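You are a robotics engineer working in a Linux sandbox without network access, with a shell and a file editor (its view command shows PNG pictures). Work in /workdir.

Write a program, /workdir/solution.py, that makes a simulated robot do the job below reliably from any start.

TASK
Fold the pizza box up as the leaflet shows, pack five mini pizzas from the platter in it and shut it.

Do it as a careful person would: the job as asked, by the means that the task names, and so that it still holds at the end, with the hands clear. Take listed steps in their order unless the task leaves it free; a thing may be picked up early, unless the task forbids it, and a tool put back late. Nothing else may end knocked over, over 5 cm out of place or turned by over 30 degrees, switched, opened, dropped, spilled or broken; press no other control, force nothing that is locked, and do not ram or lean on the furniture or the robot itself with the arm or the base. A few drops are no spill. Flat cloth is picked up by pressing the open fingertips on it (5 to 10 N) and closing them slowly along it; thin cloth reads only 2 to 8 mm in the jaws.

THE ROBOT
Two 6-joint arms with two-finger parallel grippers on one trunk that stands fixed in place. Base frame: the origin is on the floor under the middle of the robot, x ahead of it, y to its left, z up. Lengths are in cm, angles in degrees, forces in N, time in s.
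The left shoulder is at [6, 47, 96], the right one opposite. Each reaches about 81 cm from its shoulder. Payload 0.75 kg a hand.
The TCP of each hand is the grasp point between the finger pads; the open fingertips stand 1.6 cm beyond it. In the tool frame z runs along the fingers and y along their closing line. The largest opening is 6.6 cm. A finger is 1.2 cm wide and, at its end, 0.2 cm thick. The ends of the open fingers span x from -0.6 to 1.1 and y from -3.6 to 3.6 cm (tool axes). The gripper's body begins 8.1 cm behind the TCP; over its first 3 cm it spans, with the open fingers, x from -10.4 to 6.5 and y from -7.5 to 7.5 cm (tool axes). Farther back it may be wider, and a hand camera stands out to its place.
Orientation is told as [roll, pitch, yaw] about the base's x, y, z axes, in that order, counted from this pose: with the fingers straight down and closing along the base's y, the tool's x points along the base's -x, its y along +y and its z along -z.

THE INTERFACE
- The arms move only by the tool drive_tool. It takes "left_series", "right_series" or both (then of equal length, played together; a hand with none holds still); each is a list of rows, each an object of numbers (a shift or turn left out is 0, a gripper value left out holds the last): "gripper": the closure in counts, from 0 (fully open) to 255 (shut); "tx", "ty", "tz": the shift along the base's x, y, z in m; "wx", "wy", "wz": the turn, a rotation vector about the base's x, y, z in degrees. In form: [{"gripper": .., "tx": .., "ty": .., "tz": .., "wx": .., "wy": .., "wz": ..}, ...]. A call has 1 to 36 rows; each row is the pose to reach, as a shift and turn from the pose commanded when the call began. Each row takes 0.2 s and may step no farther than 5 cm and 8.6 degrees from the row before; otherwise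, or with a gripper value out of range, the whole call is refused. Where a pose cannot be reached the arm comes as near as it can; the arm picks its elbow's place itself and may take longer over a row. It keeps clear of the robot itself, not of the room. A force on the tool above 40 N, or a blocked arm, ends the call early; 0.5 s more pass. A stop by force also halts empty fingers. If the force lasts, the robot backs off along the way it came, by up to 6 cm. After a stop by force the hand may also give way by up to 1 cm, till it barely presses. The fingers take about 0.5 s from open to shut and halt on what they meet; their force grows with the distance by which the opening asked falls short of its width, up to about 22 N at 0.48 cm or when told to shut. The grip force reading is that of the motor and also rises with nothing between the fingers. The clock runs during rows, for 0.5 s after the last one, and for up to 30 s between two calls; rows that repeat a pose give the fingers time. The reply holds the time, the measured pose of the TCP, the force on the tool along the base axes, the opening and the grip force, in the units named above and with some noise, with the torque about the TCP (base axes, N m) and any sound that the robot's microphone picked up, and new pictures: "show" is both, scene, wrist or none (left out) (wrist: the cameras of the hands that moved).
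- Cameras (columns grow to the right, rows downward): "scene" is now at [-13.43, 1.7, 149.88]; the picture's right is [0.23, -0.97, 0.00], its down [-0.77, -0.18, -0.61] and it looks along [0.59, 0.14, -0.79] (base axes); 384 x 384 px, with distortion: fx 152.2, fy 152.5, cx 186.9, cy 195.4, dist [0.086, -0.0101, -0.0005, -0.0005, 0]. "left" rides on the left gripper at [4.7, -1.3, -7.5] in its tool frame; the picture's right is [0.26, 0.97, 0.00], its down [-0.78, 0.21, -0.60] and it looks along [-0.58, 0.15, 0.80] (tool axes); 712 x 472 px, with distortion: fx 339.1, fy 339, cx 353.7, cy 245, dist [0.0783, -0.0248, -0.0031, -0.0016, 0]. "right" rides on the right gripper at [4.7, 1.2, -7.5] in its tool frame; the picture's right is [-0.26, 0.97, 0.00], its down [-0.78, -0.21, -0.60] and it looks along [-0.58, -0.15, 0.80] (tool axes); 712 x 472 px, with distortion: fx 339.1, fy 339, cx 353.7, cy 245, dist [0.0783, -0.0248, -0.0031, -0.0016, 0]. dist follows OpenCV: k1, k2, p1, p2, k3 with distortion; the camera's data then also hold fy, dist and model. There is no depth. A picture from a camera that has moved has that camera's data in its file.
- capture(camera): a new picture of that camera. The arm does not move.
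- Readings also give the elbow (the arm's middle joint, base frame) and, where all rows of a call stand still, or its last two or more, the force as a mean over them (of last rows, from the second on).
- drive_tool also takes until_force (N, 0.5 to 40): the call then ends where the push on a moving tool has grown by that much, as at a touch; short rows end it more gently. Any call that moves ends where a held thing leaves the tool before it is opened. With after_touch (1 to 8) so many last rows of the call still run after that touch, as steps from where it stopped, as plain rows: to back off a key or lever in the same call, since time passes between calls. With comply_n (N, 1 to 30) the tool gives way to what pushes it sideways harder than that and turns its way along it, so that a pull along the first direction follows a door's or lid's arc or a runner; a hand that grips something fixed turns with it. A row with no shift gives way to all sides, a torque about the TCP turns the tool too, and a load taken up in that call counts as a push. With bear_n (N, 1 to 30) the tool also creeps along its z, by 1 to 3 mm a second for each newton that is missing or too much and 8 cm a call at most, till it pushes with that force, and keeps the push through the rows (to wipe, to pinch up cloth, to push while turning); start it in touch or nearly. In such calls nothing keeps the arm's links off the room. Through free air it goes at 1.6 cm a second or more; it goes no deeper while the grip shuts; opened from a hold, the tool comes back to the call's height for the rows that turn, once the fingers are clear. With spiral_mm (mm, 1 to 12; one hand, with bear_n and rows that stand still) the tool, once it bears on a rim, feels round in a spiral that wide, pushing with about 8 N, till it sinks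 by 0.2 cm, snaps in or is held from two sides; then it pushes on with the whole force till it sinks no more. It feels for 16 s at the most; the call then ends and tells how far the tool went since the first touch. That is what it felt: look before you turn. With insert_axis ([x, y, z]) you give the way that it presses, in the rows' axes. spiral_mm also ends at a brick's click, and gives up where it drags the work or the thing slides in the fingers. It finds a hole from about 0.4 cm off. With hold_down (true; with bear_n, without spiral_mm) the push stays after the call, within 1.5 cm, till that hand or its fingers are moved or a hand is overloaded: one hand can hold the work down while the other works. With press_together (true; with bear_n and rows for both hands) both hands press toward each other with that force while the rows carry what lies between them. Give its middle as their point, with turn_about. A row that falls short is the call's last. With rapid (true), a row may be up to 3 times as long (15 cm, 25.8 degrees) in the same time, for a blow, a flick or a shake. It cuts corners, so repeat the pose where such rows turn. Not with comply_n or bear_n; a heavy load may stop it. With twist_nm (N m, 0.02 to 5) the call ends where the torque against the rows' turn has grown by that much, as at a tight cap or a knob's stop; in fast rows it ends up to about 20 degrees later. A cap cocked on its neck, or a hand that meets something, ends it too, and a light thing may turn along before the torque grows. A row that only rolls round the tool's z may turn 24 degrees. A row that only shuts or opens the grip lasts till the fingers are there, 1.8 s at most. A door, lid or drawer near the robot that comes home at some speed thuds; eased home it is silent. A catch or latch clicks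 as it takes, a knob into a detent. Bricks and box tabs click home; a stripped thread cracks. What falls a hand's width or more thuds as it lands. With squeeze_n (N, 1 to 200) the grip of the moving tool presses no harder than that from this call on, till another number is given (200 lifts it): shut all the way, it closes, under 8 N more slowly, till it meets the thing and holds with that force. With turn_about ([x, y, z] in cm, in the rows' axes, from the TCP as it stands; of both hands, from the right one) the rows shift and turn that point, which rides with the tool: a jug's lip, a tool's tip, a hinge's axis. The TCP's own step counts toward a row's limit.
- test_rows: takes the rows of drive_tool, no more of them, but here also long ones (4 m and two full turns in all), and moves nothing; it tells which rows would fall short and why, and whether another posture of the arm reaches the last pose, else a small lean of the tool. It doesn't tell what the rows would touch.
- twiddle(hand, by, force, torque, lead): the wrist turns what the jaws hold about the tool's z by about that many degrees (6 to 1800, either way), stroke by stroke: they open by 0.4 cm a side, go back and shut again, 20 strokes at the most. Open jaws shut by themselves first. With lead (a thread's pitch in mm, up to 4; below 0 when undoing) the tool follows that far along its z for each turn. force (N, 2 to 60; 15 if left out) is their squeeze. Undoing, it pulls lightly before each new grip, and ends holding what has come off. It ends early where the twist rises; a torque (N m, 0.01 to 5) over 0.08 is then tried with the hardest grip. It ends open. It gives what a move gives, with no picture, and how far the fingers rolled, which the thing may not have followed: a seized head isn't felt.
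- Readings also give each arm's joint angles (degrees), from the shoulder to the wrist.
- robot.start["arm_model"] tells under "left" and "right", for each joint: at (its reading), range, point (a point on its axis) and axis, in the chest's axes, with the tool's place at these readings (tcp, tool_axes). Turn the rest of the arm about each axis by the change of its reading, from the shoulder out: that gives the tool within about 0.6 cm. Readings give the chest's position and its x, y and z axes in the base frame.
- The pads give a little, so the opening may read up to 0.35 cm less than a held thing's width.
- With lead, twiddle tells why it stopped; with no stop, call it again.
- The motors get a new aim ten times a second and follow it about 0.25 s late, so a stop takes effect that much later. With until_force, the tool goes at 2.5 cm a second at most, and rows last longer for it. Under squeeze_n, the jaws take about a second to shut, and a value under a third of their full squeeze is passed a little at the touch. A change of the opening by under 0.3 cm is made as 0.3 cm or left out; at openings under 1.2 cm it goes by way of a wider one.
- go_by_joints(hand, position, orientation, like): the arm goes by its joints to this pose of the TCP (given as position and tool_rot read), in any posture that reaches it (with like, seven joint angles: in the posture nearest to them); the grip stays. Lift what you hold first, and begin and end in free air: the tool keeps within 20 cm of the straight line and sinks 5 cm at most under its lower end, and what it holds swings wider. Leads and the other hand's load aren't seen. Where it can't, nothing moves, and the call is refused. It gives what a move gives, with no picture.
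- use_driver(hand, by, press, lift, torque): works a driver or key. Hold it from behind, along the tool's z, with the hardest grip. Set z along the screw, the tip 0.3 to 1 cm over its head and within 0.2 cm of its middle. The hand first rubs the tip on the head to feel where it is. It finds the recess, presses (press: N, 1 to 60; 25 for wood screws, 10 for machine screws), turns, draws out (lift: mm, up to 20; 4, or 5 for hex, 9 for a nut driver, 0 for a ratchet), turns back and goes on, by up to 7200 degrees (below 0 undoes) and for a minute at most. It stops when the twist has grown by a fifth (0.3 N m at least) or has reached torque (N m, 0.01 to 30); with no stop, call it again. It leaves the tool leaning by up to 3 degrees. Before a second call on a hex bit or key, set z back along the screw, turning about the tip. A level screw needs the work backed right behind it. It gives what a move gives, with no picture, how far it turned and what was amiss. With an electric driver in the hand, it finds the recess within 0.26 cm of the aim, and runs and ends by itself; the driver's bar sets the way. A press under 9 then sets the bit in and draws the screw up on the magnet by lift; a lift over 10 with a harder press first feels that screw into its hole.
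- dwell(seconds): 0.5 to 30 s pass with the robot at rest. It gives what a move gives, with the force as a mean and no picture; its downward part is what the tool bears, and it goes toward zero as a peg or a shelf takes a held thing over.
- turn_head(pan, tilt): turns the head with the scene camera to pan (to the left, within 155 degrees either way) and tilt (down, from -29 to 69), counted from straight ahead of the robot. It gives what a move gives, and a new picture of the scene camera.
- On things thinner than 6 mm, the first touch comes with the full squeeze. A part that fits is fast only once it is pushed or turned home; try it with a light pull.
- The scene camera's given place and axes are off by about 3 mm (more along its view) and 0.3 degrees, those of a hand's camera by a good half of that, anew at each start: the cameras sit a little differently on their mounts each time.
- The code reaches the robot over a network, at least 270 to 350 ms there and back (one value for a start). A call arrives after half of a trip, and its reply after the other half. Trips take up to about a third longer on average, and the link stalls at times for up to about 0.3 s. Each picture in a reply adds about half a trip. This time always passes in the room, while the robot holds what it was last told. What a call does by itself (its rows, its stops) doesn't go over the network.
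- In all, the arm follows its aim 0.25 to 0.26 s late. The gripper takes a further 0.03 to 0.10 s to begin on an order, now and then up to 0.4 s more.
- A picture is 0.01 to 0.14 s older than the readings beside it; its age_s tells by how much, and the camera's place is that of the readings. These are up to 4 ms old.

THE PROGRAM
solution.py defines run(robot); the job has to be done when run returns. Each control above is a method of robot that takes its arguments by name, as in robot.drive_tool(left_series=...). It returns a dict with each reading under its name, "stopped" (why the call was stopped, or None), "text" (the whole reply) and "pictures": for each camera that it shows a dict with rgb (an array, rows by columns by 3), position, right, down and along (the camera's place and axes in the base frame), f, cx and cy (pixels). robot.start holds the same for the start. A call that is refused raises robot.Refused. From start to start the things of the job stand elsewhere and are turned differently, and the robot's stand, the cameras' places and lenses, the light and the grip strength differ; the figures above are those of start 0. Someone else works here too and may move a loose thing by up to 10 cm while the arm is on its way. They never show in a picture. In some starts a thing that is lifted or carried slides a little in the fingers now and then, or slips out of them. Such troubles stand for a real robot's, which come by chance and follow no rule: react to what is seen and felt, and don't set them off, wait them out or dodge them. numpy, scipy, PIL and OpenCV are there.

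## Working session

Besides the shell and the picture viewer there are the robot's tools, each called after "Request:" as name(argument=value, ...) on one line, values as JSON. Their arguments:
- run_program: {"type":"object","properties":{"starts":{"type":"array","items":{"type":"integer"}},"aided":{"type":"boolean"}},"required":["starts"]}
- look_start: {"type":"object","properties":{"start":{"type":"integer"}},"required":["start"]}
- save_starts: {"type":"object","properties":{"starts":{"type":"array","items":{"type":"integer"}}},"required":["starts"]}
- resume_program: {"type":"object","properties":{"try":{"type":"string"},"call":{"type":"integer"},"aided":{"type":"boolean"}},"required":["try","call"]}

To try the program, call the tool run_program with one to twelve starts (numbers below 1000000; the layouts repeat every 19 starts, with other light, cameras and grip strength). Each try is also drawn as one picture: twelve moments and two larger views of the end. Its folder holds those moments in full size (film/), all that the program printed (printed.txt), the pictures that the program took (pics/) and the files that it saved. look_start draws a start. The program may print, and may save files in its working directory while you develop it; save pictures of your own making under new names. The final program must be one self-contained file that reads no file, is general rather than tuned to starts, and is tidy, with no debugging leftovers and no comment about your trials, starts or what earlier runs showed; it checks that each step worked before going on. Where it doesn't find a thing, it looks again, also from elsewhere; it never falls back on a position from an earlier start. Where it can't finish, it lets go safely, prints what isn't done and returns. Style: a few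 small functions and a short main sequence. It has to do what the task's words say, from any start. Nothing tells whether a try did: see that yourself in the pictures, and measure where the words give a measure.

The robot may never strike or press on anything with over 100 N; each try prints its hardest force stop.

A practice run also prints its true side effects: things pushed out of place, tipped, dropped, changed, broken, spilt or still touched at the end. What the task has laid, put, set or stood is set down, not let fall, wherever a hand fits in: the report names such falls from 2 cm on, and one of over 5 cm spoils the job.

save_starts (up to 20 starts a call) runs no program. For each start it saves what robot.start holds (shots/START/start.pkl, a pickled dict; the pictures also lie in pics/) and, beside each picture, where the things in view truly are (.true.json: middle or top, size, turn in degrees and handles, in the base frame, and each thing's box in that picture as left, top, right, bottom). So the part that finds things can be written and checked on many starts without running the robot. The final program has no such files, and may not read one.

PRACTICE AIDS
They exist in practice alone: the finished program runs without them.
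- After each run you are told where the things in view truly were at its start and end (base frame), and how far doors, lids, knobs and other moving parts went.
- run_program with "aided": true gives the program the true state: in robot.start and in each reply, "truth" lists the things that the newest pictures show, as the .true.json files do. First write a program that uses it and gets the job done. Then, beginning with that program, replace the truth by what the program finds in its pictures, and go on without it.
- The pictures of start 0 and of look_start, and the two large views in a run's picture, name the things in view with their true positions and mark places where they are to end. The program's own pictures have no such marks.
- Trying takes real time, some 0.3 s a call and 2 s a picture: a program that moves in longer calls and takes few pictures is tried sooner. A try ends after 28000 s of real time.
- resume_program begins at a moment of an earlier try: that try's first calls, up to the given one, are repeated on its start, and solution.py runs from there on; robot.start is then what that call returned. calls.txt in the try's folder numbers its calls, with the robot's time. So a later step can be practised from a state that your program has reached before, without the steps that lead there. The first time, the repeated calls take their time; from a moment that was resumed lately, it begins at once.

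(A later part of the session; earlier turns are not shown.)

Request:
run_program(starts=[12], aided=true)

```text
start 12: the program ran to its end; ended at 15 s after 11 calls; force stops 0; side effects: none; picture: runs/003_start12/film.png
truly, at the start (base frame, cm): pizza box middle [40.1, 6.6, 74.1], turned -1.0 degrees; mini pizza middle [35.9, -25.5, 76.0], turned -84.0 degrees; pizza box inside top [40.1, 6.8, 74.3], turned -1.0 degrees; mini pizza middle [43.7, -29.0, 76.0], turned 136.0 degrees; mini pizza middle [28.6, -31.5, 76.0], turned -14.0 degrees; mini pizza middle [44.2, -38.4, 76.0], turned 66.0 degrees; mini pizza middle [36.4, -35.0, 76.0], turned -154.0 degrees; pizza box left front ear middle [27.9, -5.9, 74.1], turned to -0.0 degrees (shut 90.0, open 0.0); pizza box left side middle [28.1, 6.8, 74.1], turned to 0.0 degrees (shut 90.0, open 0.0); pizza box front wall middle [39.9, -6.0, 74.1], turned to -0.0 degrees (shut 90.0, open 0.0); pizza box wall top middle [39.9, -8.7, 74.1], turned to -0.0 degrees (shut 90.0, open 0.0); pizza box inner wall middle [39.9, -11.4, 74.1], turned to 0.0 degrees (shut 90.0, open 0.0); pizza box left back ear middle [28.3, 19.3, 74.1], turned to 0.0 degrees (shut 90.0, open 0.0); pizza box right front ear middle [52.0, -6.3, 74.1], turned to -0.0 degrees (shut 90.0, open 0.0); pizza box back wall middle [40.3, 19.2, 74.1], turned to -0.0 degrees (shut 90.0, open 0.0); pizza box right side middle [52.2, 6.4, 74.1], turned to 0.0 degrees (shut 90.0, open 0.0)
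truly, at the end (base frame, cm): pizza box middle [40.1, 6.6, 74.1], turned -1.0 degrees; mini pizza middle [35.9, -25.5, 76.0], turned -84.0 degrees; pizza box inside top [40.1, 6.8, 74.3], turned -1.0 degrees; mini pizza middle [43.7, -29.0, 76.0], turned 136.0 degrees; mini pizza middle [28.6, -31.5, 76.0], turned -14.0 degrees; mini pizza middle [44.2, -38.4, 76.0], turned 66.0 degrees; mini pizza middle [36.4, -35.0, 76.0], turned -154.0 degrees; platter middle [38.1, -31.1, 74.6], turned 66.0 degrees; pizza box back wall middle [40.3, 19.2, 74.1], turned to -0.0 degrees (shut 90.0, open 0.0); pizza box left back ear middle [28.3, 19.3, 74.1], turned to 0.0 degrees (shut 90.0, open 0.0); pizza box lid middle [40.5, 31.2, 74.1], turned to 0.0 degrees (shut 90.0, open 0.0); pizza box left lid wing middle [29.4, 31.7, 74.1], turned to 0.0 degrees (shut 90.0, open 0.0); pizza box right back ear middle [52.4, 18.9, 74.1], turned to 0.0 degrees (shut 90.0, open 0.0); pizza box left side middle [28.1, 6.8, 74.1], turned to 0.0 degrees (shut 90.0, open 0.0); pizza box right lid wing middle [51.6, 31.4, 74.1], turned to 0.0 degrees (shut 90.0, open 0.0); pizza box right side middle [52.2, 6.4, 74.1], turned to 0.0 degrees (shut 90.0, open 0.0)
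truly, parts that move: pizza box left front ear turns from 90 (shut) to 0 (open) degrees: -0 at the start, -0 to -0 on the way, -0 at the end; pizza box left side turns from 90 (shut) to 0 (open) degrees: 0 at the start, 0 to 0 on the way, 0 at the end; pizza box front wall turns from 90 (shut) to 0 (open) degrees: -0 at the start, -0 to -0 on the way, -0 at the end; pizza box wall top turns from 90 (shut) to 0 (open) degrees: -0 at the start, -0 to -0 on the way, -0 at the end; pizza box inner wall turns from 90 (shut) to 0 (open) degrees: 0 at the start, 0 to 0 on the way, 0 at the end; pizza box left back ear turns from 90 (shut) to 0 (open) degrees: 0 at the start, 0 to 0 on the way, 0 at the end; pizza box right front ear turns from 90 (shut) to 0 (open) degrees: -0 at the start, -0 to -0 on the way, -0 at the end; pizza box back wall turns from 90 (shut) to 0 (open) degrees: -0 at the start, -0 to -0 on the way, -0 at the end
19.3, 20.3, 0.3], "yaw": -1.0, "tilt": 0, "foot_top_z": [74.0, 74.3]}, {"name": "mini pizza", "centre": [35.9, -25.5, 76.0], "size": [5.4, 5.3, 1.6], "yaw": -84.0, "tilt": 0, "foot_top_z": [75.2, 76.8]}, {"name": "pizza box inside", "top": [40.1, 6.8, 74.3], "size": [16.6, 16.6], "yaw": -1.0}, {"name": "mini pizza", "centre": [43.7, -29.0, 76.0], "size": [5.4, 5.3, 1.6], "yaw": 136.0, "tilt": 0, "foot_top_z": [75.2, 76.8]}, {"name": "mini pizza", "centre": [28.6, -31.5, 76.0], "size": [5.4, 5.3, 1.6], "yaw": -14.0, "tilt": 0, "foot_top_z": [75.2, 76.8]}, {"name": "mini pizza", "centre": [44.2, -38.4, 76.0], "size": [5.4, 5.3, 1.6], "yaw": 66.0, "tilt": 0, "foot_top_z": [75.2, 76.8]}, {"name": "mini pizza", "centre": [36.4, -35.0, 76.0], "size": [5.4, 5.3, 1.6], "yaw": -154.0, "tilt": 0, "foot_top_z": [75.2, 76.8]}, {"name": "platter", "centre":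 [38.1, -31.1, 74.6], "size": [15.6, 25.0, 1.2], "yaw": 66.0, "tilt": 0, "foot_top_z": [74.0, 75.2]}, {"name": "pizza box back wall", "centre": [40.3, 19.2, 74.1], "moves": "turns", "axis": [1.0, -0.02, 0.0], "pivot": [40.3, 16.8, 74.1], "now": -0.0, "shut_open": [90.0, 0.0]}, {"name": "pizza box left back ear", "centre": [28.3, 19.3, 74.1], "handles": [[29.3, 21.3, 74.1]], "moves": "turns", "axis": [1.0, -0.02, 0.0], "pivot": [28.2, 16.6, 74.1], "now": 0.0, "shut_open": [90.0, 0.0]}, {"name": "pizza box lid", "centre": [40.5, 31.2, 74.1], "moves": "turns", "axis": [1.0, -0.02, 0.0], "pivot": [40.4, 21.6, 74.1], "now": 0.0, "shut_open": [90.0, 0.0]}, {"name": "pizza box left lid wing", "centre": [29.4, 31.7, 74.1], "handles": [[28.1, 32.8, 74.1]], "moves": "turns", "axis": [0.02, 1.0, 0.0], "pivot": [31.3, 31.4, 74.1], "now": 0.0, "shut_open": [90.0, 0.0]}, {"name": "pizza box right back ear", "centre": [52.4, 18.9, 74.1], "handles": [[52.0, 21.0, 74.1]], "moves": "turns", "axis": [1.0, -0.02, 0.0], "pivot": [52.4, 16.2, 74.1], "now": 0.0, "shut_open": [90.0, 0.0]}, {"name": "pizza box left side", "centre": [28.1, 6.8, 74.1], "moves": "turns", "axis": [0.02, 1.0, 0.0], "pivot": [30.5, 6.8, 74.1], "now": 0.0, "shut_open": [90.0, 0.0]}, {"name": "pizza box right lid wing", "centre": [51.6, 31.4, 74.1], "handles": [[52.9, 32.4, 74.1]], "moves": "turns", "axis": [-0.02, -1.0, 0.0], "pivot": [49.7, 31.1, 74.1], "now": 0.0, "shut_open": [90.0, 0.0]}, {"name": "pizza box right side", "centre": [52.2, 6.4, 74.1], "moves": "turns", "axis": [-0.02, -1.0, 0.0], "pivot": [49.8, 6.5, 74.1], "now": 0.0, "shut_open": [90.0, 0.0]}]
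```

```bash
cd /workdir; ls -R runs/003_start12; cat runs/003_start12/calls.txt; cut -c1-300 runs/003_start12/printed.txt | grep -v -e right_ -e chest -e head
```

```text
runs/003_start12:
calls.txt
film
film.png
pics
printed.txt
solution.py

runs/003_start12/film:
00_0s.png
01_0s.png
02_7s.png
03_7s.png
04_7s.png
05_13s.png
06_13s.png
07_14s.png
08_14s.png
09_14s.png
10_15s.png
11_15s.png

runs/003_start12/pics:
000_left.json
000_left.png
000_right.json
000_right.png
000_scene.json
000_scene.png
002_left.json
002_left.png
004_left.json
004_left.png
007_left.json
007_left.png
009_left.json
009_left.png
012_left.json
012_left.png
013_scene.json
013_scene.png
1 1.7 s go_by_joints
2 2.1 s capture
3 3.8 s go_by_joints
4 4.2 s capture
5 6.7 s go_by_joints
6 7.0 s capture
7 9.1 s go_by_joints
8 9.4 s capture
9 13.3 s go_by_joints
10 13.7 s capture
11 14.2 s capture
clock: 1.7
left_position: [30.3, 21.7, 111.21]
left_tool_rot: [0.8, 0.7, 0.2]
left_ft_force: [4.3, -5.6, 3.3]
left_torque: [-0.08, -0.13, 0.02]
left_grip_width: 6.59
left_finger_force: 0.1
left_joint angles: [46.2, -0.1, 0.0, 80.1, 0.0, 101.0, 46.3]
left_elbow: [10.09, 42.69, 125.99]
[{"name": "pizza box", "centre": [40.1, 6.6, 74.1], "size": [19.3, 20.3, 0.3], "yaw": -1.0, "tilt": 0, "foot_top_z": [74.0, 74.3]}, {"name": "mini pizza", "centre": [35.9, -25.5, 76.0], "size": [5.4, 5.3, 1.6], "yaw": -84.0, "tilt": 0, "foot_top_z": [75.2, 76.8]}, {"name": "pizza box inside", "top":
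clock: 3.8
left_position: [41.71, 12.28, 103.17]
left_tool_rot: [1.0, -23.6, -0.4]
left_ft_force: [-3.7, 4.7, -2.5]
left_torque: [0.02, 0.12, 0.01]
left_grip_width: 6.59
left_finger_force: 0.1
left_joint angles: [51.6, 17.4, 0.0, 75.2, -19.6, 73.8, 54.6]
left_elbow: [15.1, 35.5, 122.81]
clock: 6.7
left_position: [45.01, 12.12, 99.64]
left_tool_rot: [0.7, -69.5, -0.1]
left_ft_force: [0.3, -1.1, 1.6]
left_torque: [0.04, 0.01, 0.18]
left_grip_width: 6.59
left_finger_force: 0.0
left_joint angles: [60.0, 18.5, 0.0, 103.7, -86.3, 54.9, 115.2]
left_elbow: [13.61, 33.91, 122.6]
clock: 9.1
left_position: [41.88, 11.98, 101.94]
left_tool_rot: [2.9, -43.8, -2.2]
left_ft_force: [0.2, -1.0, -3.9]
left_torque: [0.01, -0.1, -0.08]
left_grip_width: 6.59
left_finger_force: 0.1
left_joint angles: [58.2, 13.4, 0.0, 91.0, -44.4, 59.2, 75.1]
left_elbow: [12.69, 36.2, 123.81]
clock: 13.3
left_position: [37.93, 20.05, 109.36]
left_tool_rot: [-0.6, -0.6, -180.0]
left_ft_force: [-5.8, 5.2, -4.2]
left_torque: [-0.06, -0.16, 0.0]
left_grip_width: 6.59
left_finger_force: 0.0
left_joint angles: [40.2, 13.0, 0.0, 66.5, -0.1, 101.3, -139.9]
left_elbow: [15.59, 38.91, 123.89]
[{"name": "pizza box", "centre": [40.1, 6.6, 74.1], "size": [19.3, 20.3, 0.3], "yaw": -1.0, "tilt": 0, "foot_top_z": [74.0, 74.3]}, {"name": "mini pizza", "centre": [35.9, -25.5, 76.0], "size": [5.4, 5.3, 1.6], "yaw": -84.0, "tilt": 0, "foot_top_z": [75.2, 76.8]}, {"name": "pizza box inside", "top":
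[{"name": "pizza box", "centre": [40.1, 6.6, 74.1], "size": [19.3, 20.3, 0.3], "yaw": -1.0, "tilt": 0, "foot_top_z": [74.0, 74.3]}, {"name": "mini pizza", "centre": [35.9, -25.5, 76.0], "size": [5.4, 5.3, 1.6], "yaw": -84.0, "tilt": 0, "foot_top_z": [75.2, 76.8]}, {"name": "pizza box inside", "top":
```

View /workdir/runs/003_start12/film.png

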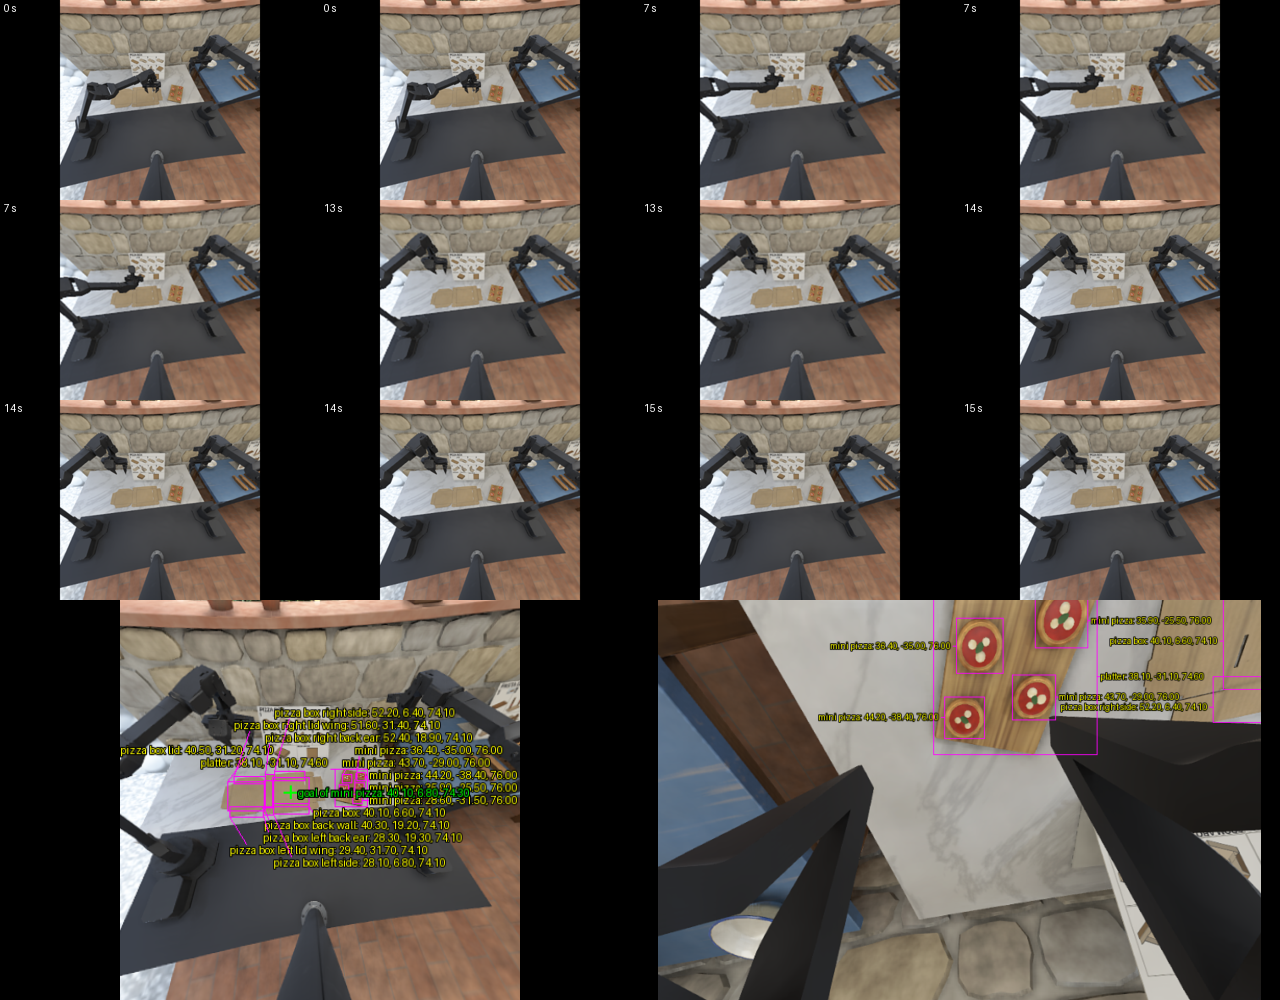

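```bash
cd /workdir; python3 -c "
import cv2,numpy as np
ims=[cv2.imread(f'runs/003_start12/pics/{n}_left.png') for n in ['002','004','007','009','012']]
ims=[i[::-1,::-1] for i in ims[:4]]+[ims[4],ims[0]*0]
cv2.imwrite('tmp/a.png',np.vstack([np.hstack(ims[0:2]),np.hstack(ims[2:4]),np.hstack(ims[4:6])]))"
```

```text
(no output)
```

View /workdir/tmp/a.png

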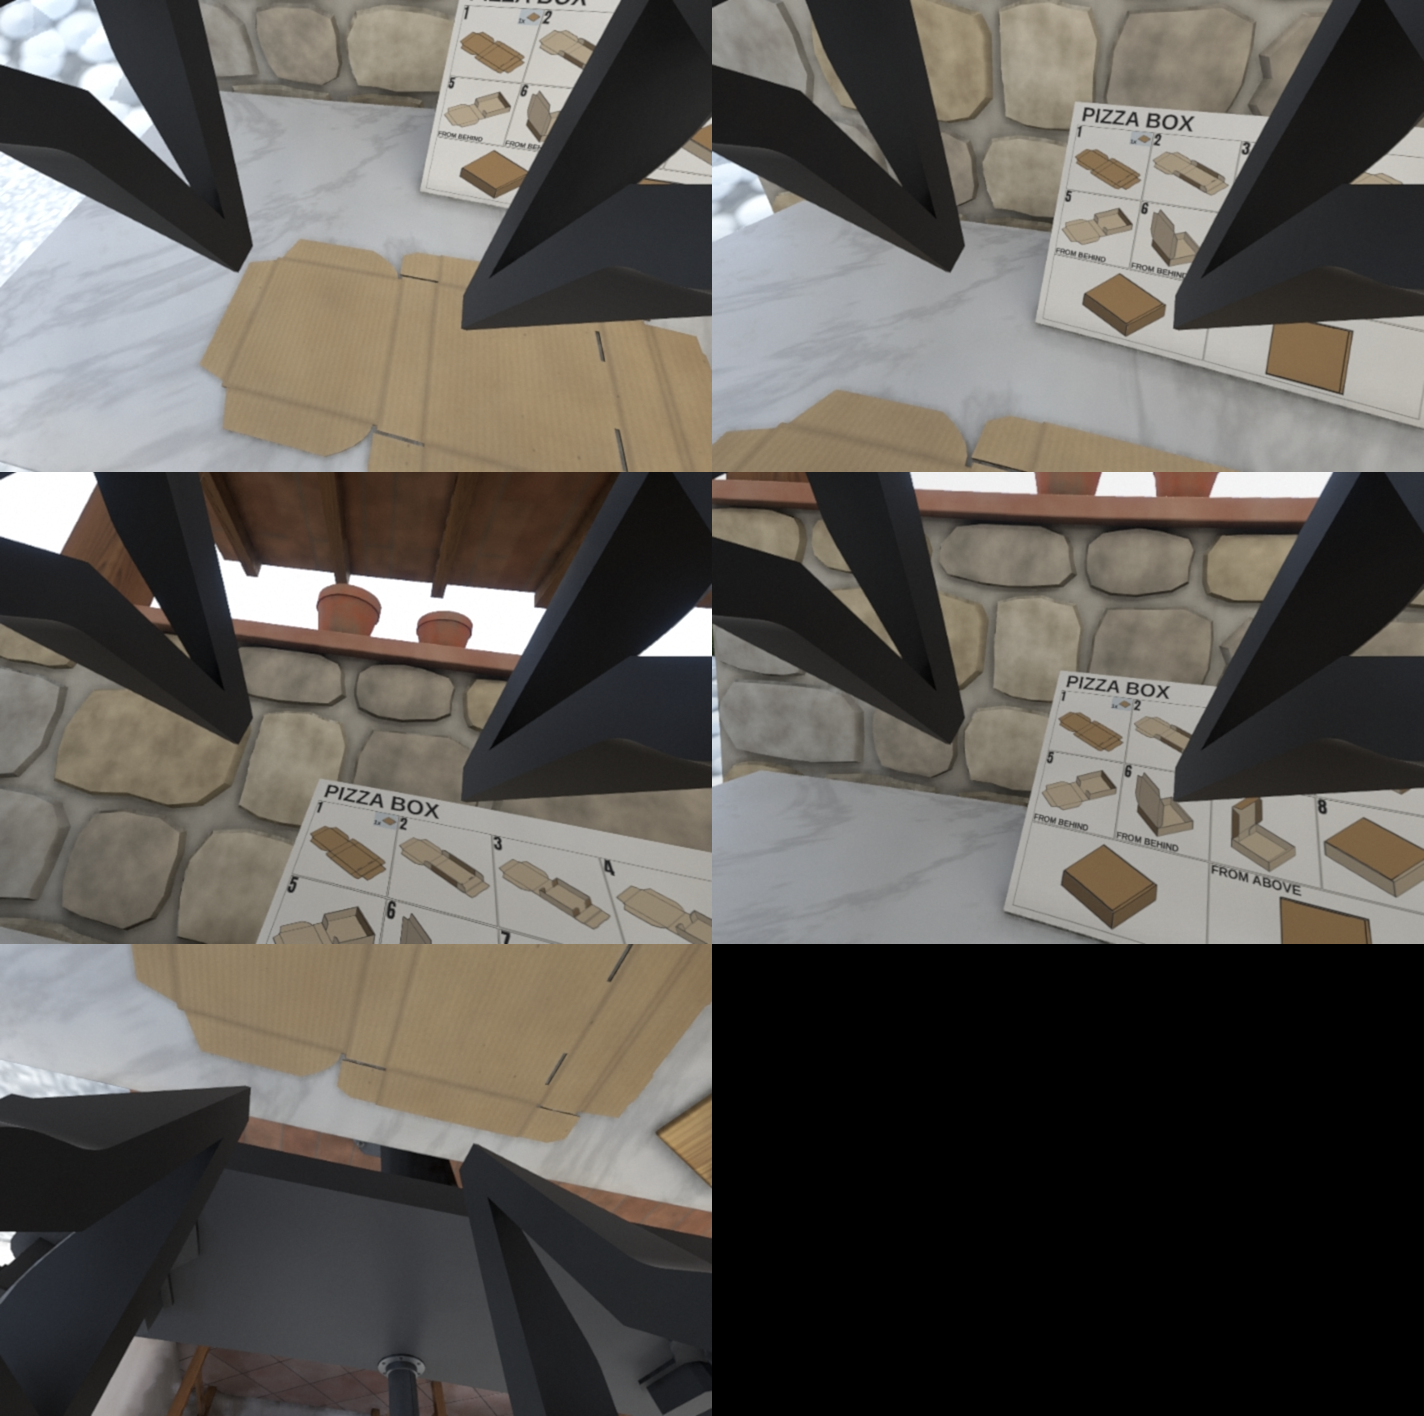

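```bash
cd /workdir; mkdir -p dev; cat > dev/cam.py <<'EOF'
import numpy as np, cv2, json
def load(path):
    p=json.load(open(path+'.json')); p={k:(np.array(v,float) if isinstance(v,list) else v) for k,v in p.items()}
    p['rgb']=cv2.imread(path+'.png')[:,:,::-1].copy(); return p
def K(p): return np.array([[p['f'],0,p['cx']],[0,p['fy'],p['cy']],[0,0,1]])
def Rc(p): return np.array([p['right'],p['down'],p['along']]).T
def ray(p,uv):
    n=cv2.undistortPoints(np.array(uv,float).reshape(-1,1,2),K(p),p['dist']).reshape(-1,2)
    d=np.c_[n,np.ones(len(n))]@Rc(p).T; return d/np.linalg.norm(d,axis=1,keepdims=True)
def proj(p,X):
    c=(np.array(X,float).reshape(-1,3)-p['position'])@Rc(p)
    return cv2.projectPoints(c,np.zeros(3),np.zeros(3),K(p),p['dist'])[0].reshape(-1,2)
def tri(obs):
    A=np.zeros((3,3));b=np.zeros(3)
    for p,uv in obs:
        d=ray(p,uv)[0];M=np.eye(3)-np.outer(d,d);A+=M;b+=M@p['position']
    return np.linalg.solve(A,b)
def onz(p,uv,z):
    d=ray(p,uv); return p['position']+d*((z-p['position'][2])/d[:,2:3])
EOF
python3 -c "
import sys; sys.path.insert(0,'dev')
from cam import *
P={n:load(f'runs/003_start12/pics/{n}_left') for n in ['002','004','007','009']}
S=load('runs/003_start12/pics/013_scene')
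print(onz(P['004'],[[711-324,471-322]],74), onz(P['002'],[[711-421,471-191]],74),onz(P['009'],[[711-293,471-438]],74),onz(P['004'],[[0,471-426]],74))
print(tri([(P['004'],[348,369]),(P['009'],[364,271]),(P['007'],[391,163])]))
cv2.imwrite('tmp/a.png',cv2.resize(S['rgb'][:,:,::-1],None,fx=3,fy=3,interpolation=cv2.INTER_CUBIC))
"
```

```text
[[66.14830381 20.04585532 74.        ]] [[67.16169182 20.67215849 74.        ]] [[65.42505237 19.5506597  74.        ]] [[ 65.97865211 -23.40657113  74.        ]]
[89.17857829 22.13080652 98.2055328 ]
```

View /workdir/tmp/a.png

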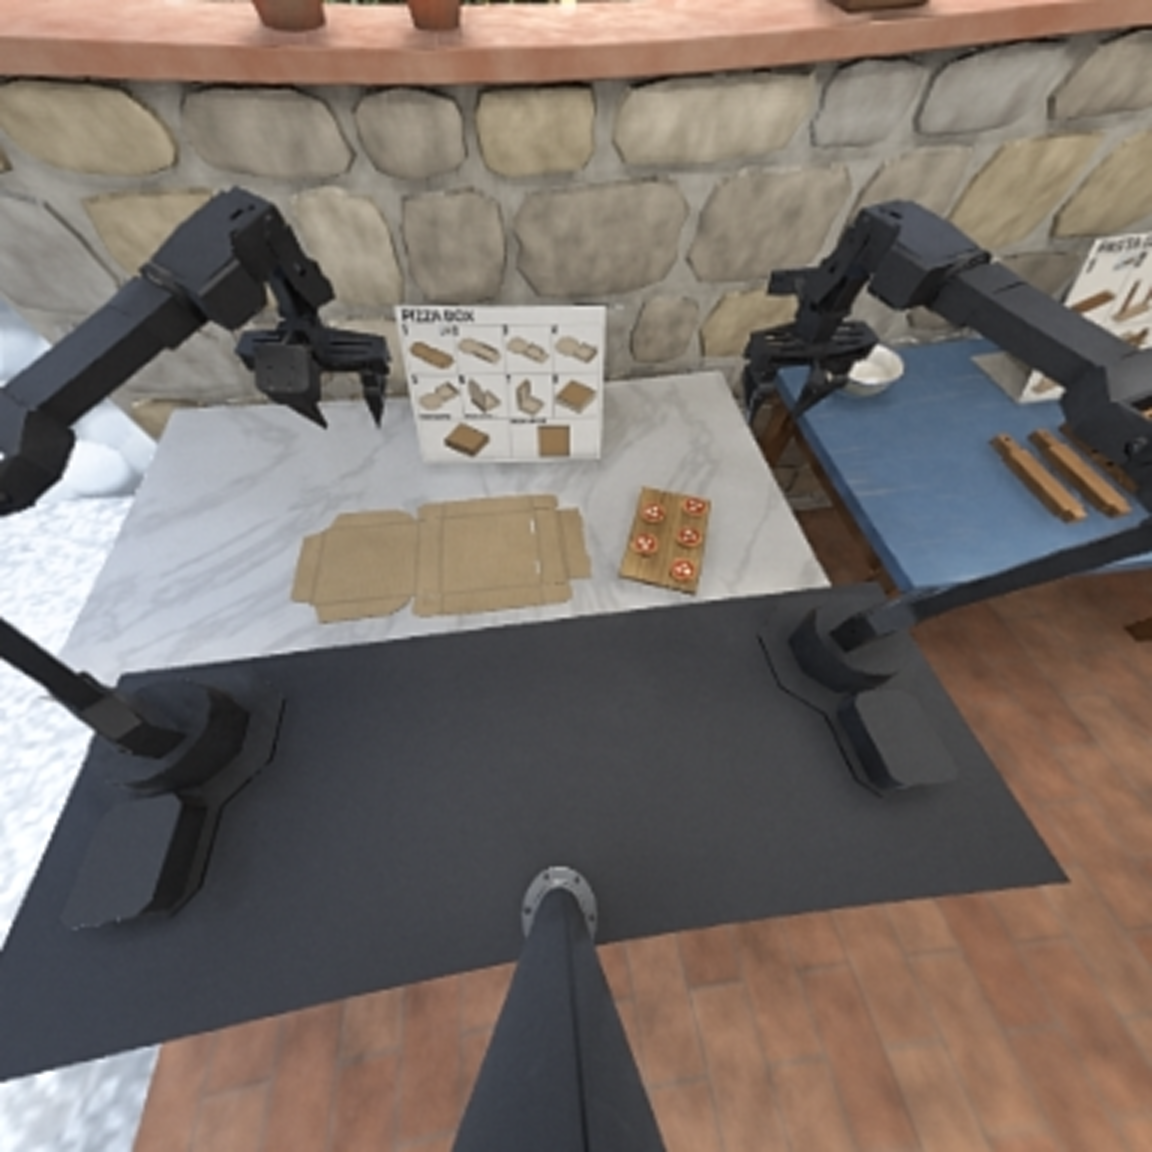

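```bash
cd /workdir; cat > solution.py <<'EOF'
import numpy as np, json
def run(robot):
    def go(h,p,o):
        try:
            r = robot.go_by_joints(hand=h, position=p, orientation=o); print(r[h+'_position'], r[h+'_tool_rot'], r[h+'_joint angles'])
            r = robot.capture(camera=h)
        except robot.Refused as e: print('refused', p, o, e)
    go('left',[45,12,104],[0,-60,0])
    go('left',[60,10,106],[0,-65,0])
    go('left',[60,-3,106],[0,-65,-15])
    go('left',[58,10,100],[0,-60,0])
    go('left',[58,-3,100],[0,-60,-15])
    go('left',[50,7,100],[0,0,0])
    go('left',[50,25,100],[0,0,0])
    go('left',[44,16,112],[0,10,0])
    robot.drive_tool(left_series=[{'gripper':255}]*3, show='wrist')
    go('left',[30,40,110],[0,0,0])
    go('right',[45,-12,104],[0,-60,0])
    go('right',[59,-12,106],[0,-65,0])
    go('right',[57,-12,100],[0,-60,0])
    go('right',[45,-8,100],[0,0,0])
    go('right',[40,-8,95],[0,0,90])
    robot.drive_tool(right_series=[{'gripper':255}]*3, show='both')
EOF
```

```text
(no output)
```

Request:
run_program(starts=[12])

```text
start 12: the program ran to its end; ended at 31 s after 27 calls; force stops 0; side effects: none; picture: runs/004_start12/film.png
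truly, at the start (base frame, cm): pizza box middle [40.1, 6.6, 74.1], turned -1.0 degrees; mini pizza middle [35.9, -25.5, 76.0], turned -84.0 degrees; pizza box inside top [40.1, 6.8, 74.3], turned -1.0 degrees; mini pizza middle [43.7, -29.0, 76.0], turned 136.0 degrees; mini pizza middle [28.6, -31.5, 76.0], turned -14.0 degrees; mini pizza middle [44.2, -38.4, 76.0], turned 66.0 degrees; mini pizza middle [36.4, -35.0, 76.0], turned -154.0 degrees; pizza box left front ear middle [27.9, -5.9, 74.1], turned to -0.0 degrees (shut 90.0, open 0.0); pizza box left side middle [28.1, 6.8, 74.1], turned to 0.0 degrees (shut 90.0, open 0.0); pizza box front wall middle [39.9, -6.0, 74.1], turned to -0.0 degrees (shut 90.0, open 0.0); pizza box wall top middle [39.9, -8.7, 74.1], turned to -0.0 degrees (shut 90.0, open 0.0); pizza box inner wall middle [39.9, -11.4, 74.1], turned to 0.0 degrees (shut 90.0, open 0.0); pizza box left back ear middle [28.3, 19.3, 74.1], turned to 0.0 degrees (shut 90.0, open 0.0); pizza box right front ear middle [52.0, -6.3, 74.1], turned to -0.0 degrees (shut 90.0, open 0.0); pizza box back wall middle [40.3, 19.2, 74.1], turned to -0.0 degrees (shut 90.0, open 0.0); pizza box right side middle [52.2, 6.4, 74.1], turned to 0.0 degrees (shut 90.0, open 0.0)
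truly, at the end (base frame, cm): pizza box middle [40.1, 6.6, 74.1], turned -1.0 degrees; mini pizza middle [35.9, -25.5, 76.0], turned -84.0 degrees; pizza box inside top [40.1, 6.8, 74.3], turned -1.0 degrees; mini pizza middle [43.7, -29.0, 76.0], turned 136.0 degrees; mini pizza middle [28.6, -31.5, 76.0], turned -14.0 degrees; mini pizza middle [44.2, -38.4, 76.0], turned 66.0 degrees; mini pizza middle [36.4, -35.0, 76.0], turned -154.0 degrees; pizza box wall top middle [39.9, -8.7, 74.1], turned to -0.0 degrees (shut 90.0, open 0.0); pizza box front wall middle [39.9, -6.0, 74.1], turned to -0.0 degrees (shut 90.0, open 0.0); pizza box inner wall middle [39.9, -11.4, 74.1], turned to 0.0 degrees (shut 90.0, open 0.0); pizza box left front ear middle [27.9, -5.9, 74.1], turned to -0.0 degrees (shut 90.0, open 0.0); pizza box right front ear middle [52.0, -6.3, 74.1], turned to -0.0 degrees (shut 90.0, open 0.0); pizza box left side middle [28.1, 6.8, 74.1], turned to 0.0 degrees (shut 90.0, open 0.0); pizza box right side middle [52.2, 6.4, 74.1], turned to 0.0 degrees (shut 90.0, open 0.0); platter middle [38.1, -31.1, 74.6], turned 66.0 degrees; pizza box back wall middle [40.3, 19.2, 74.1], turned to -0.0 degrees (shut 90.0, open 0.0)
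truly, parts that move: pizza box left front ear turns from 90 (shut) to 0 (open) degrees: -0 at the start, -0 to -0 on the way, -0 at the end; pizza box left side turns from 90 (shut) to 0 (open) degrees: 0 at the start, 0 to 0 on the way, 0 at the end; pizza box front wall turns from 90 (shut) to 0 (open) degrees: -0 at the start, -0 to -0 on the way, -0 at the end; pizza box wall top turns from 90 (shut) to 0 (open) degrees: -0 at the start, -0 to -0 on the way, -0 at the end; pizza box inner wall turns from 90 (shut) to 0 (open) degrees: 0 at the start, 0 to 0 on the way, 0 at the end; pizza box left back ear turns from 90 (shut) to 0 (open) degrees: 0 at the start, 0 to 0 on the way, 0 at the end; pizza box right front ear turns from 90 (shut) to 0 (open) degrees: -0 at the start, -0 to -0 on the way, -0 at the end; pizza box back wall turns from 90 (shut) to 0 (open) degrees: -0 at the start, -0 to -0 on the way, -0 at the end
[44.94, 11.81, 102.26] [3.0, -58.6, -2.3] [58.4, 15.4, 0.0, 95.4, -65.7, 54.0, 92.3]
[59.9, 10.29, 104.84] [1.6, -63.9, -1.2] [45.7, 34.2, 0.0, 63.2, -61.1, 47.8, 74.5]
refused [60, -3, 106] [0, -65, -15] it found no way there; nothing moved
[58.05, 10.11, 99.25] [0.5, -59.2, -0.2] [46.7, 34.5, 0.0, 70.7, -61.5, 45.7, 80.7]
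[57.91, -2.96, 98.66] [1.0, -58.7, -15.8] [52.2, 53.8, 0.0, 35.9, -44.9, 47.6, 55.0]
refused [50, 7, 100] [0, 0, 0] it found no way there; nothing moved
[50.29, 24.99, 98.25] [1.1, 1.4, 0.1] [26.6, 29.8, 0.0, 61.8, -0.4, 90.2, 26.7]
refused [44, 16, 112] [0, 10, 0] it found no way there; nothing moved
[30.28, 39.85, 109.6] [0.2, 0.8, 0.0] [16.4, -19.1, 0.0, 102.8, 0.1, 97.2, 16.4]
[44.83, -12.38, 103.08] [-2.1, -58.9, 1.4] [58.1, 13.8, 0.0, 96.2, -65.5, 53.8, 91.9]
[58.88, -12.26, 104.83] [-1.9, -63.8, 1.3] [45.1, 29.6, 0.0, 71.0, -63.6, 46.0, 77.9]
[57.02, -12.13, 99.52] [-0.3, -59.4, 0.1] [45.9, 29.9, 0.0, 78.2, -64.3, 43.6, 84.2]
[44.95, -7.86, 99.29] [-0.6, 0.1, 0.1] [45.3, 48.5, 0.0, 26.3, -0.3, 105.7, 45.0]
[40.04, -8.21, 93.07] [1.6, 1.9, 89.4] [48.8, 36.6, 0.0, 60.1, 0.0, 85.8, -40.7]
```

```bash
cd /workdir; ls runs/004_start12/pics/*.png; cat > dev/mont.py <<'EOF'
import sys,cv2,numpy as np,os
# mont.py out cols scale flip files...
out,cols,scale,flip=sys.argv[1],int(sys.argv[2]),float(sys.argv[3]),int(sys.argv[4])
ims=[]
for f in sys.argv[5:]:
    im=cv2.imread(f)
    if flip and 'scene' not in f and 'film' not in f: im=im[::-1,::-1].copy()
    im=cv2.resize(im,None,fx=scale,fy=scale,interpolation=cv2.INTER_AREA if scale<1 else cv2.INTER_CUBIC)
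    cv2.putText(im,os.path.basename(f)[:-4],(4,14),0,0.5,(0,255,255),1)
    ims.append(im)
H=max(i.shape[0] for i in ims);W=max(i.shape[1] for i in ims)
rows=(len(ims)+cols-1)//cols
M=np.zeros((rows*H,cols*W,3),np.uint8)
for k,im in enumerate(ims): M[k//cols*H:k//cols*H+im.shape[0],k%cols*W:k%cols*W+im.shape[1]]=im
cv2.imwrite(out,M)
EOF
python3 dev/mont.py tmp/a.png 3 0.9 1 $(ls runs/004_start12/pics/*.png | grep -v 000_ | grep -v scene)
```

```text
runs/004_start12/pics/000_left.png
runs/004_start12/pics/000_right.png
runs/004_start12/pics/000_scene.png
runs/004_start12/pics/002_left.png
runs/004_start12/pics/004_left.png
runs/004_start12/pics/008_left.png
runs/004_start12/pics/010_left.png
runs/004_start12/pics/014_left.png
runs/004_start12/pics/016_left.png
runs/004_start12/pics/019_left.png
runs/004_start12/pics/021_right.png
runs/004_start12/pics/023_right.png
runs/004_start12/pics/026_right.png
runs/004_start12/pics/028_right.png
runs/004_start12/pics/031_right.png
runs/004_start12/pics/032_right.png
runs/004_start12/pics/032_scene.png
```

View /workdir/tmp/a.png

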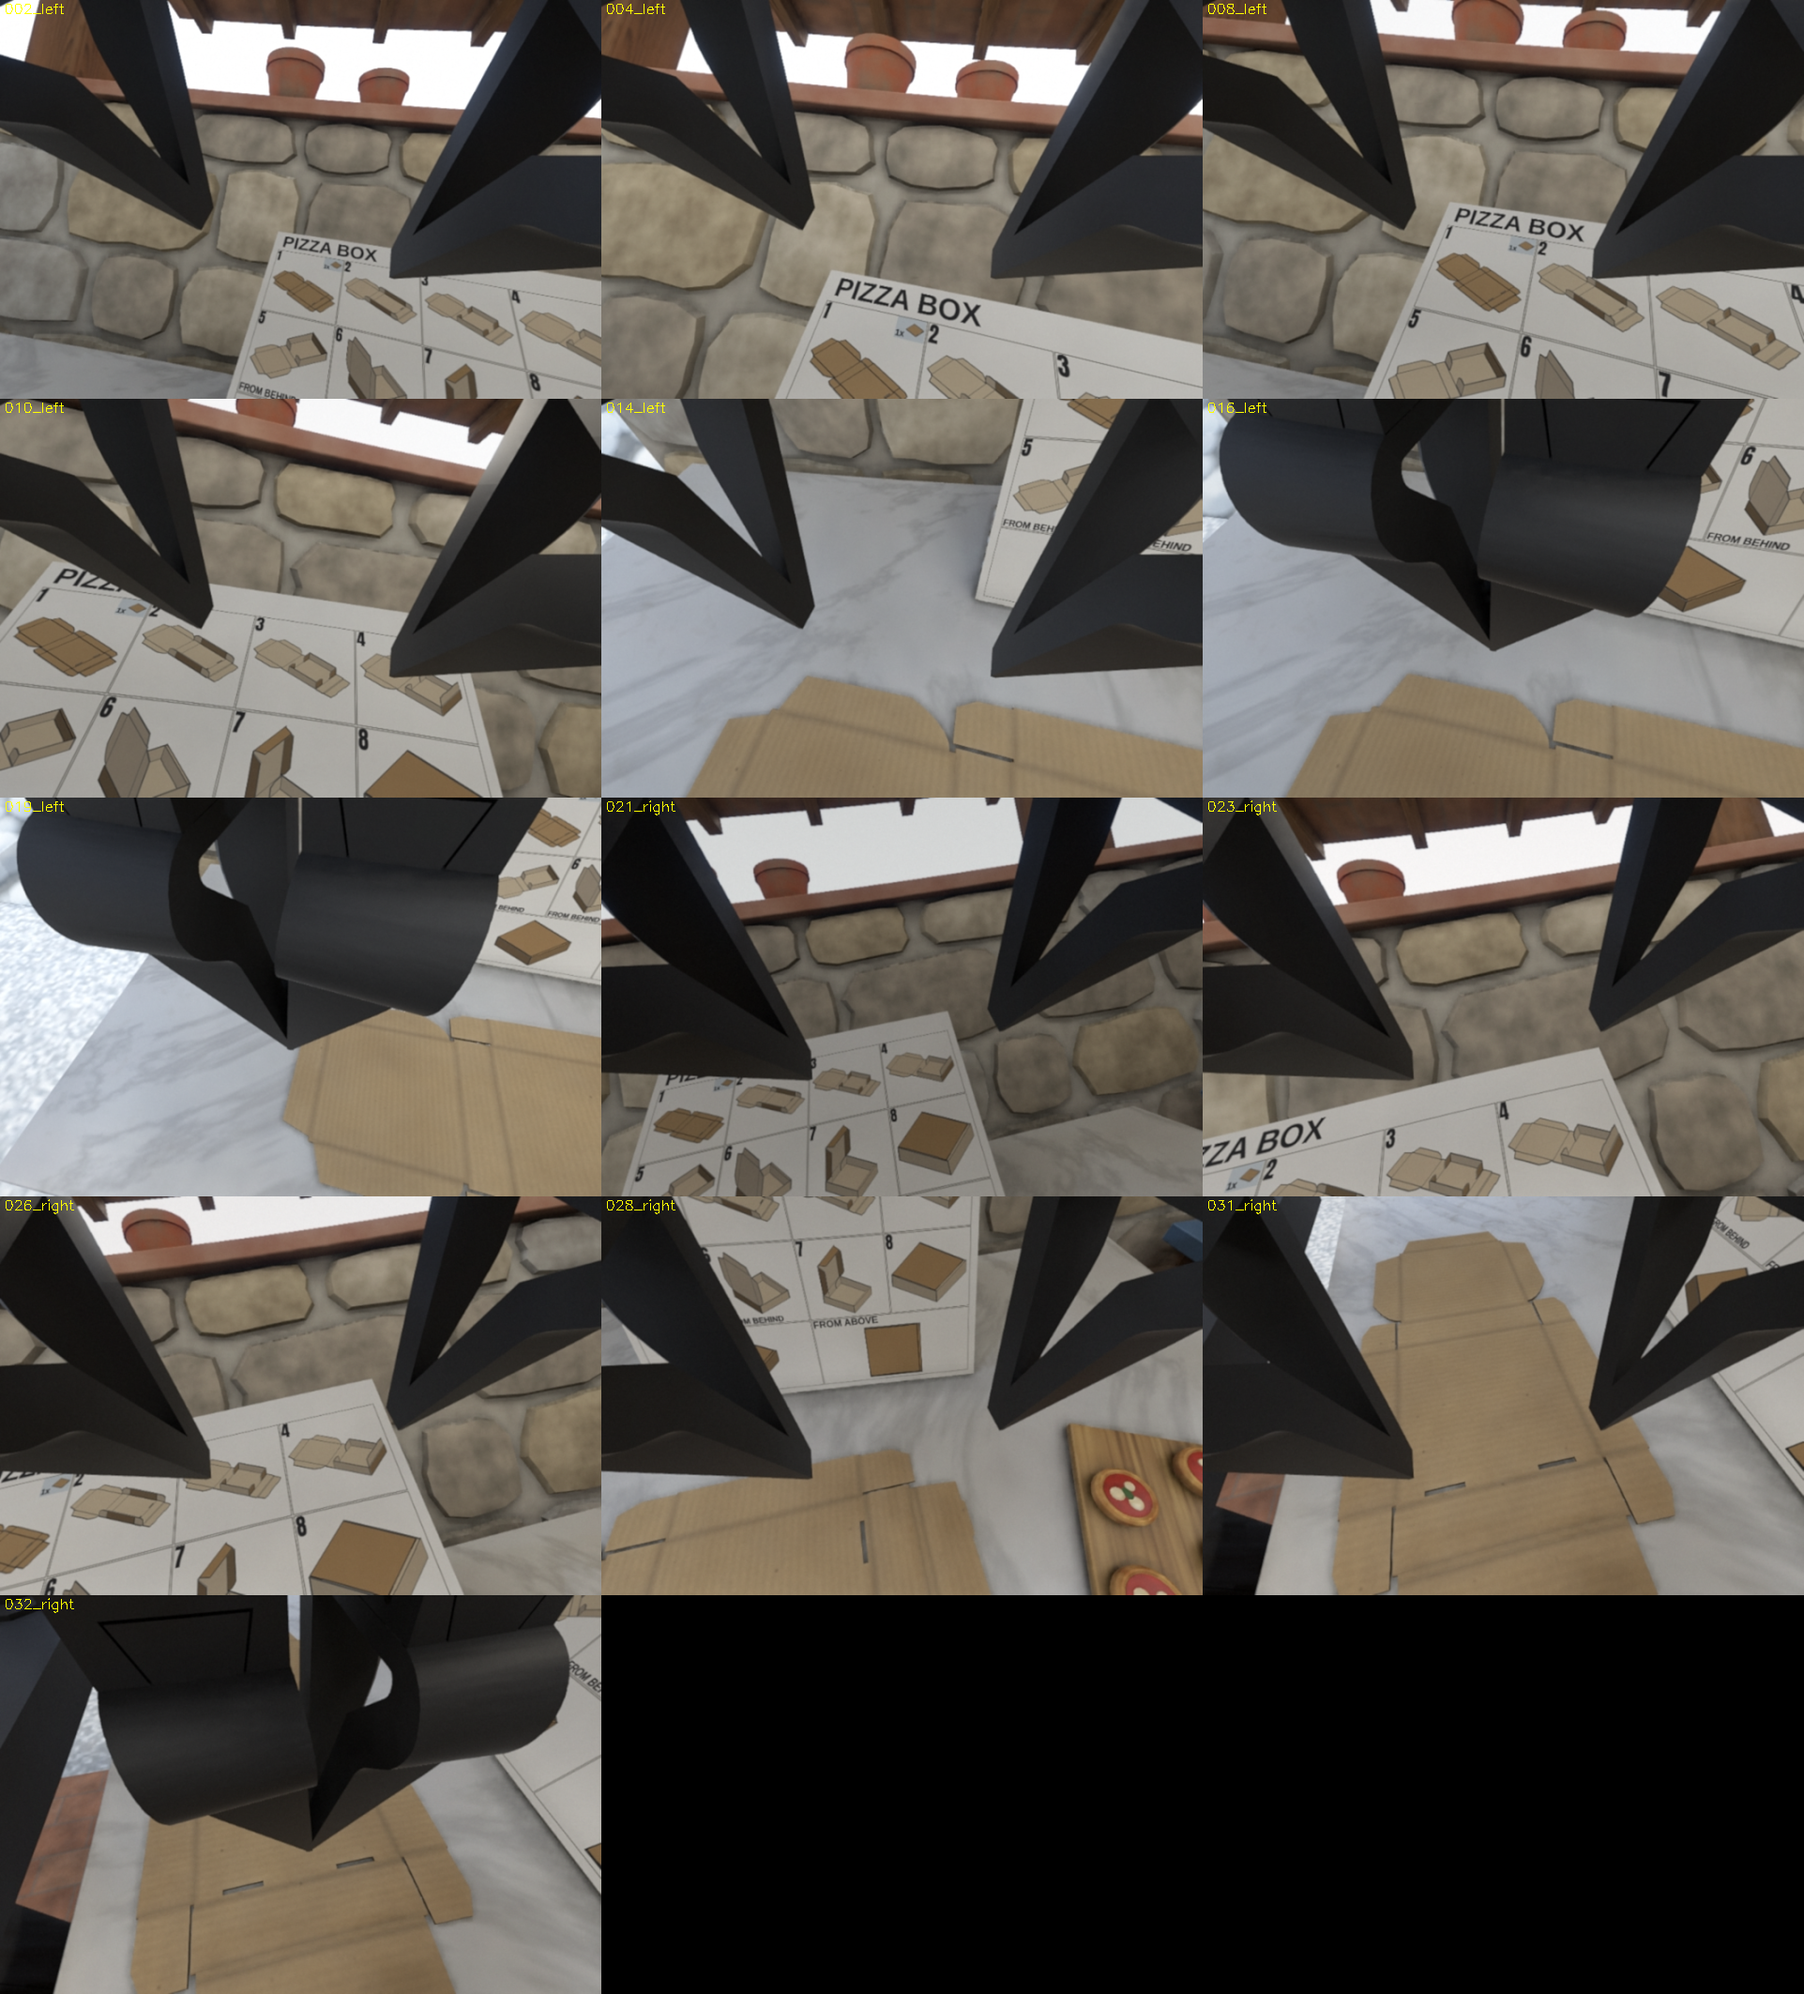

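```bash
cd /workdir; python3 -c "
import cv2,numpy as np
def c(f,x0,y0,x1,y1,s):
    im=cv2.imread(f)[::-1,::-1][y0:y1,x0:x1]; im=cv2.resize(im,(640,480),interpolation=cv2.INTER_CUBIC); return cv2.convertScaleAbs(im,alpha=1.3)
d='runs/004_start12/pics/'
a=[c(d+'010_left.png',150,230,310,350,4),c(d+'008_left.png',530,310,712,447,4),c(d+'023_right.png',350,340,530,472,4),c(d+'008_left.png',210,360,370,472,4),c(d+'028_right.png',120,40,240,130,4),c(d+'021_right.png',225,375,355,472,4), c(d+'026_right.png',350,360,520,472,4),c(d+'028_right.png',280,130,410,227,4),c('runs/003_start12/pics/009_left.png',320,355,440,445,4)]
cv2.imwrite('tmp/a.png',np.vstack([np.hstack(a[:3]),np.hstack(a[3:6]),np.hstack(a[6:])]))"
```

```text
(no output)
```

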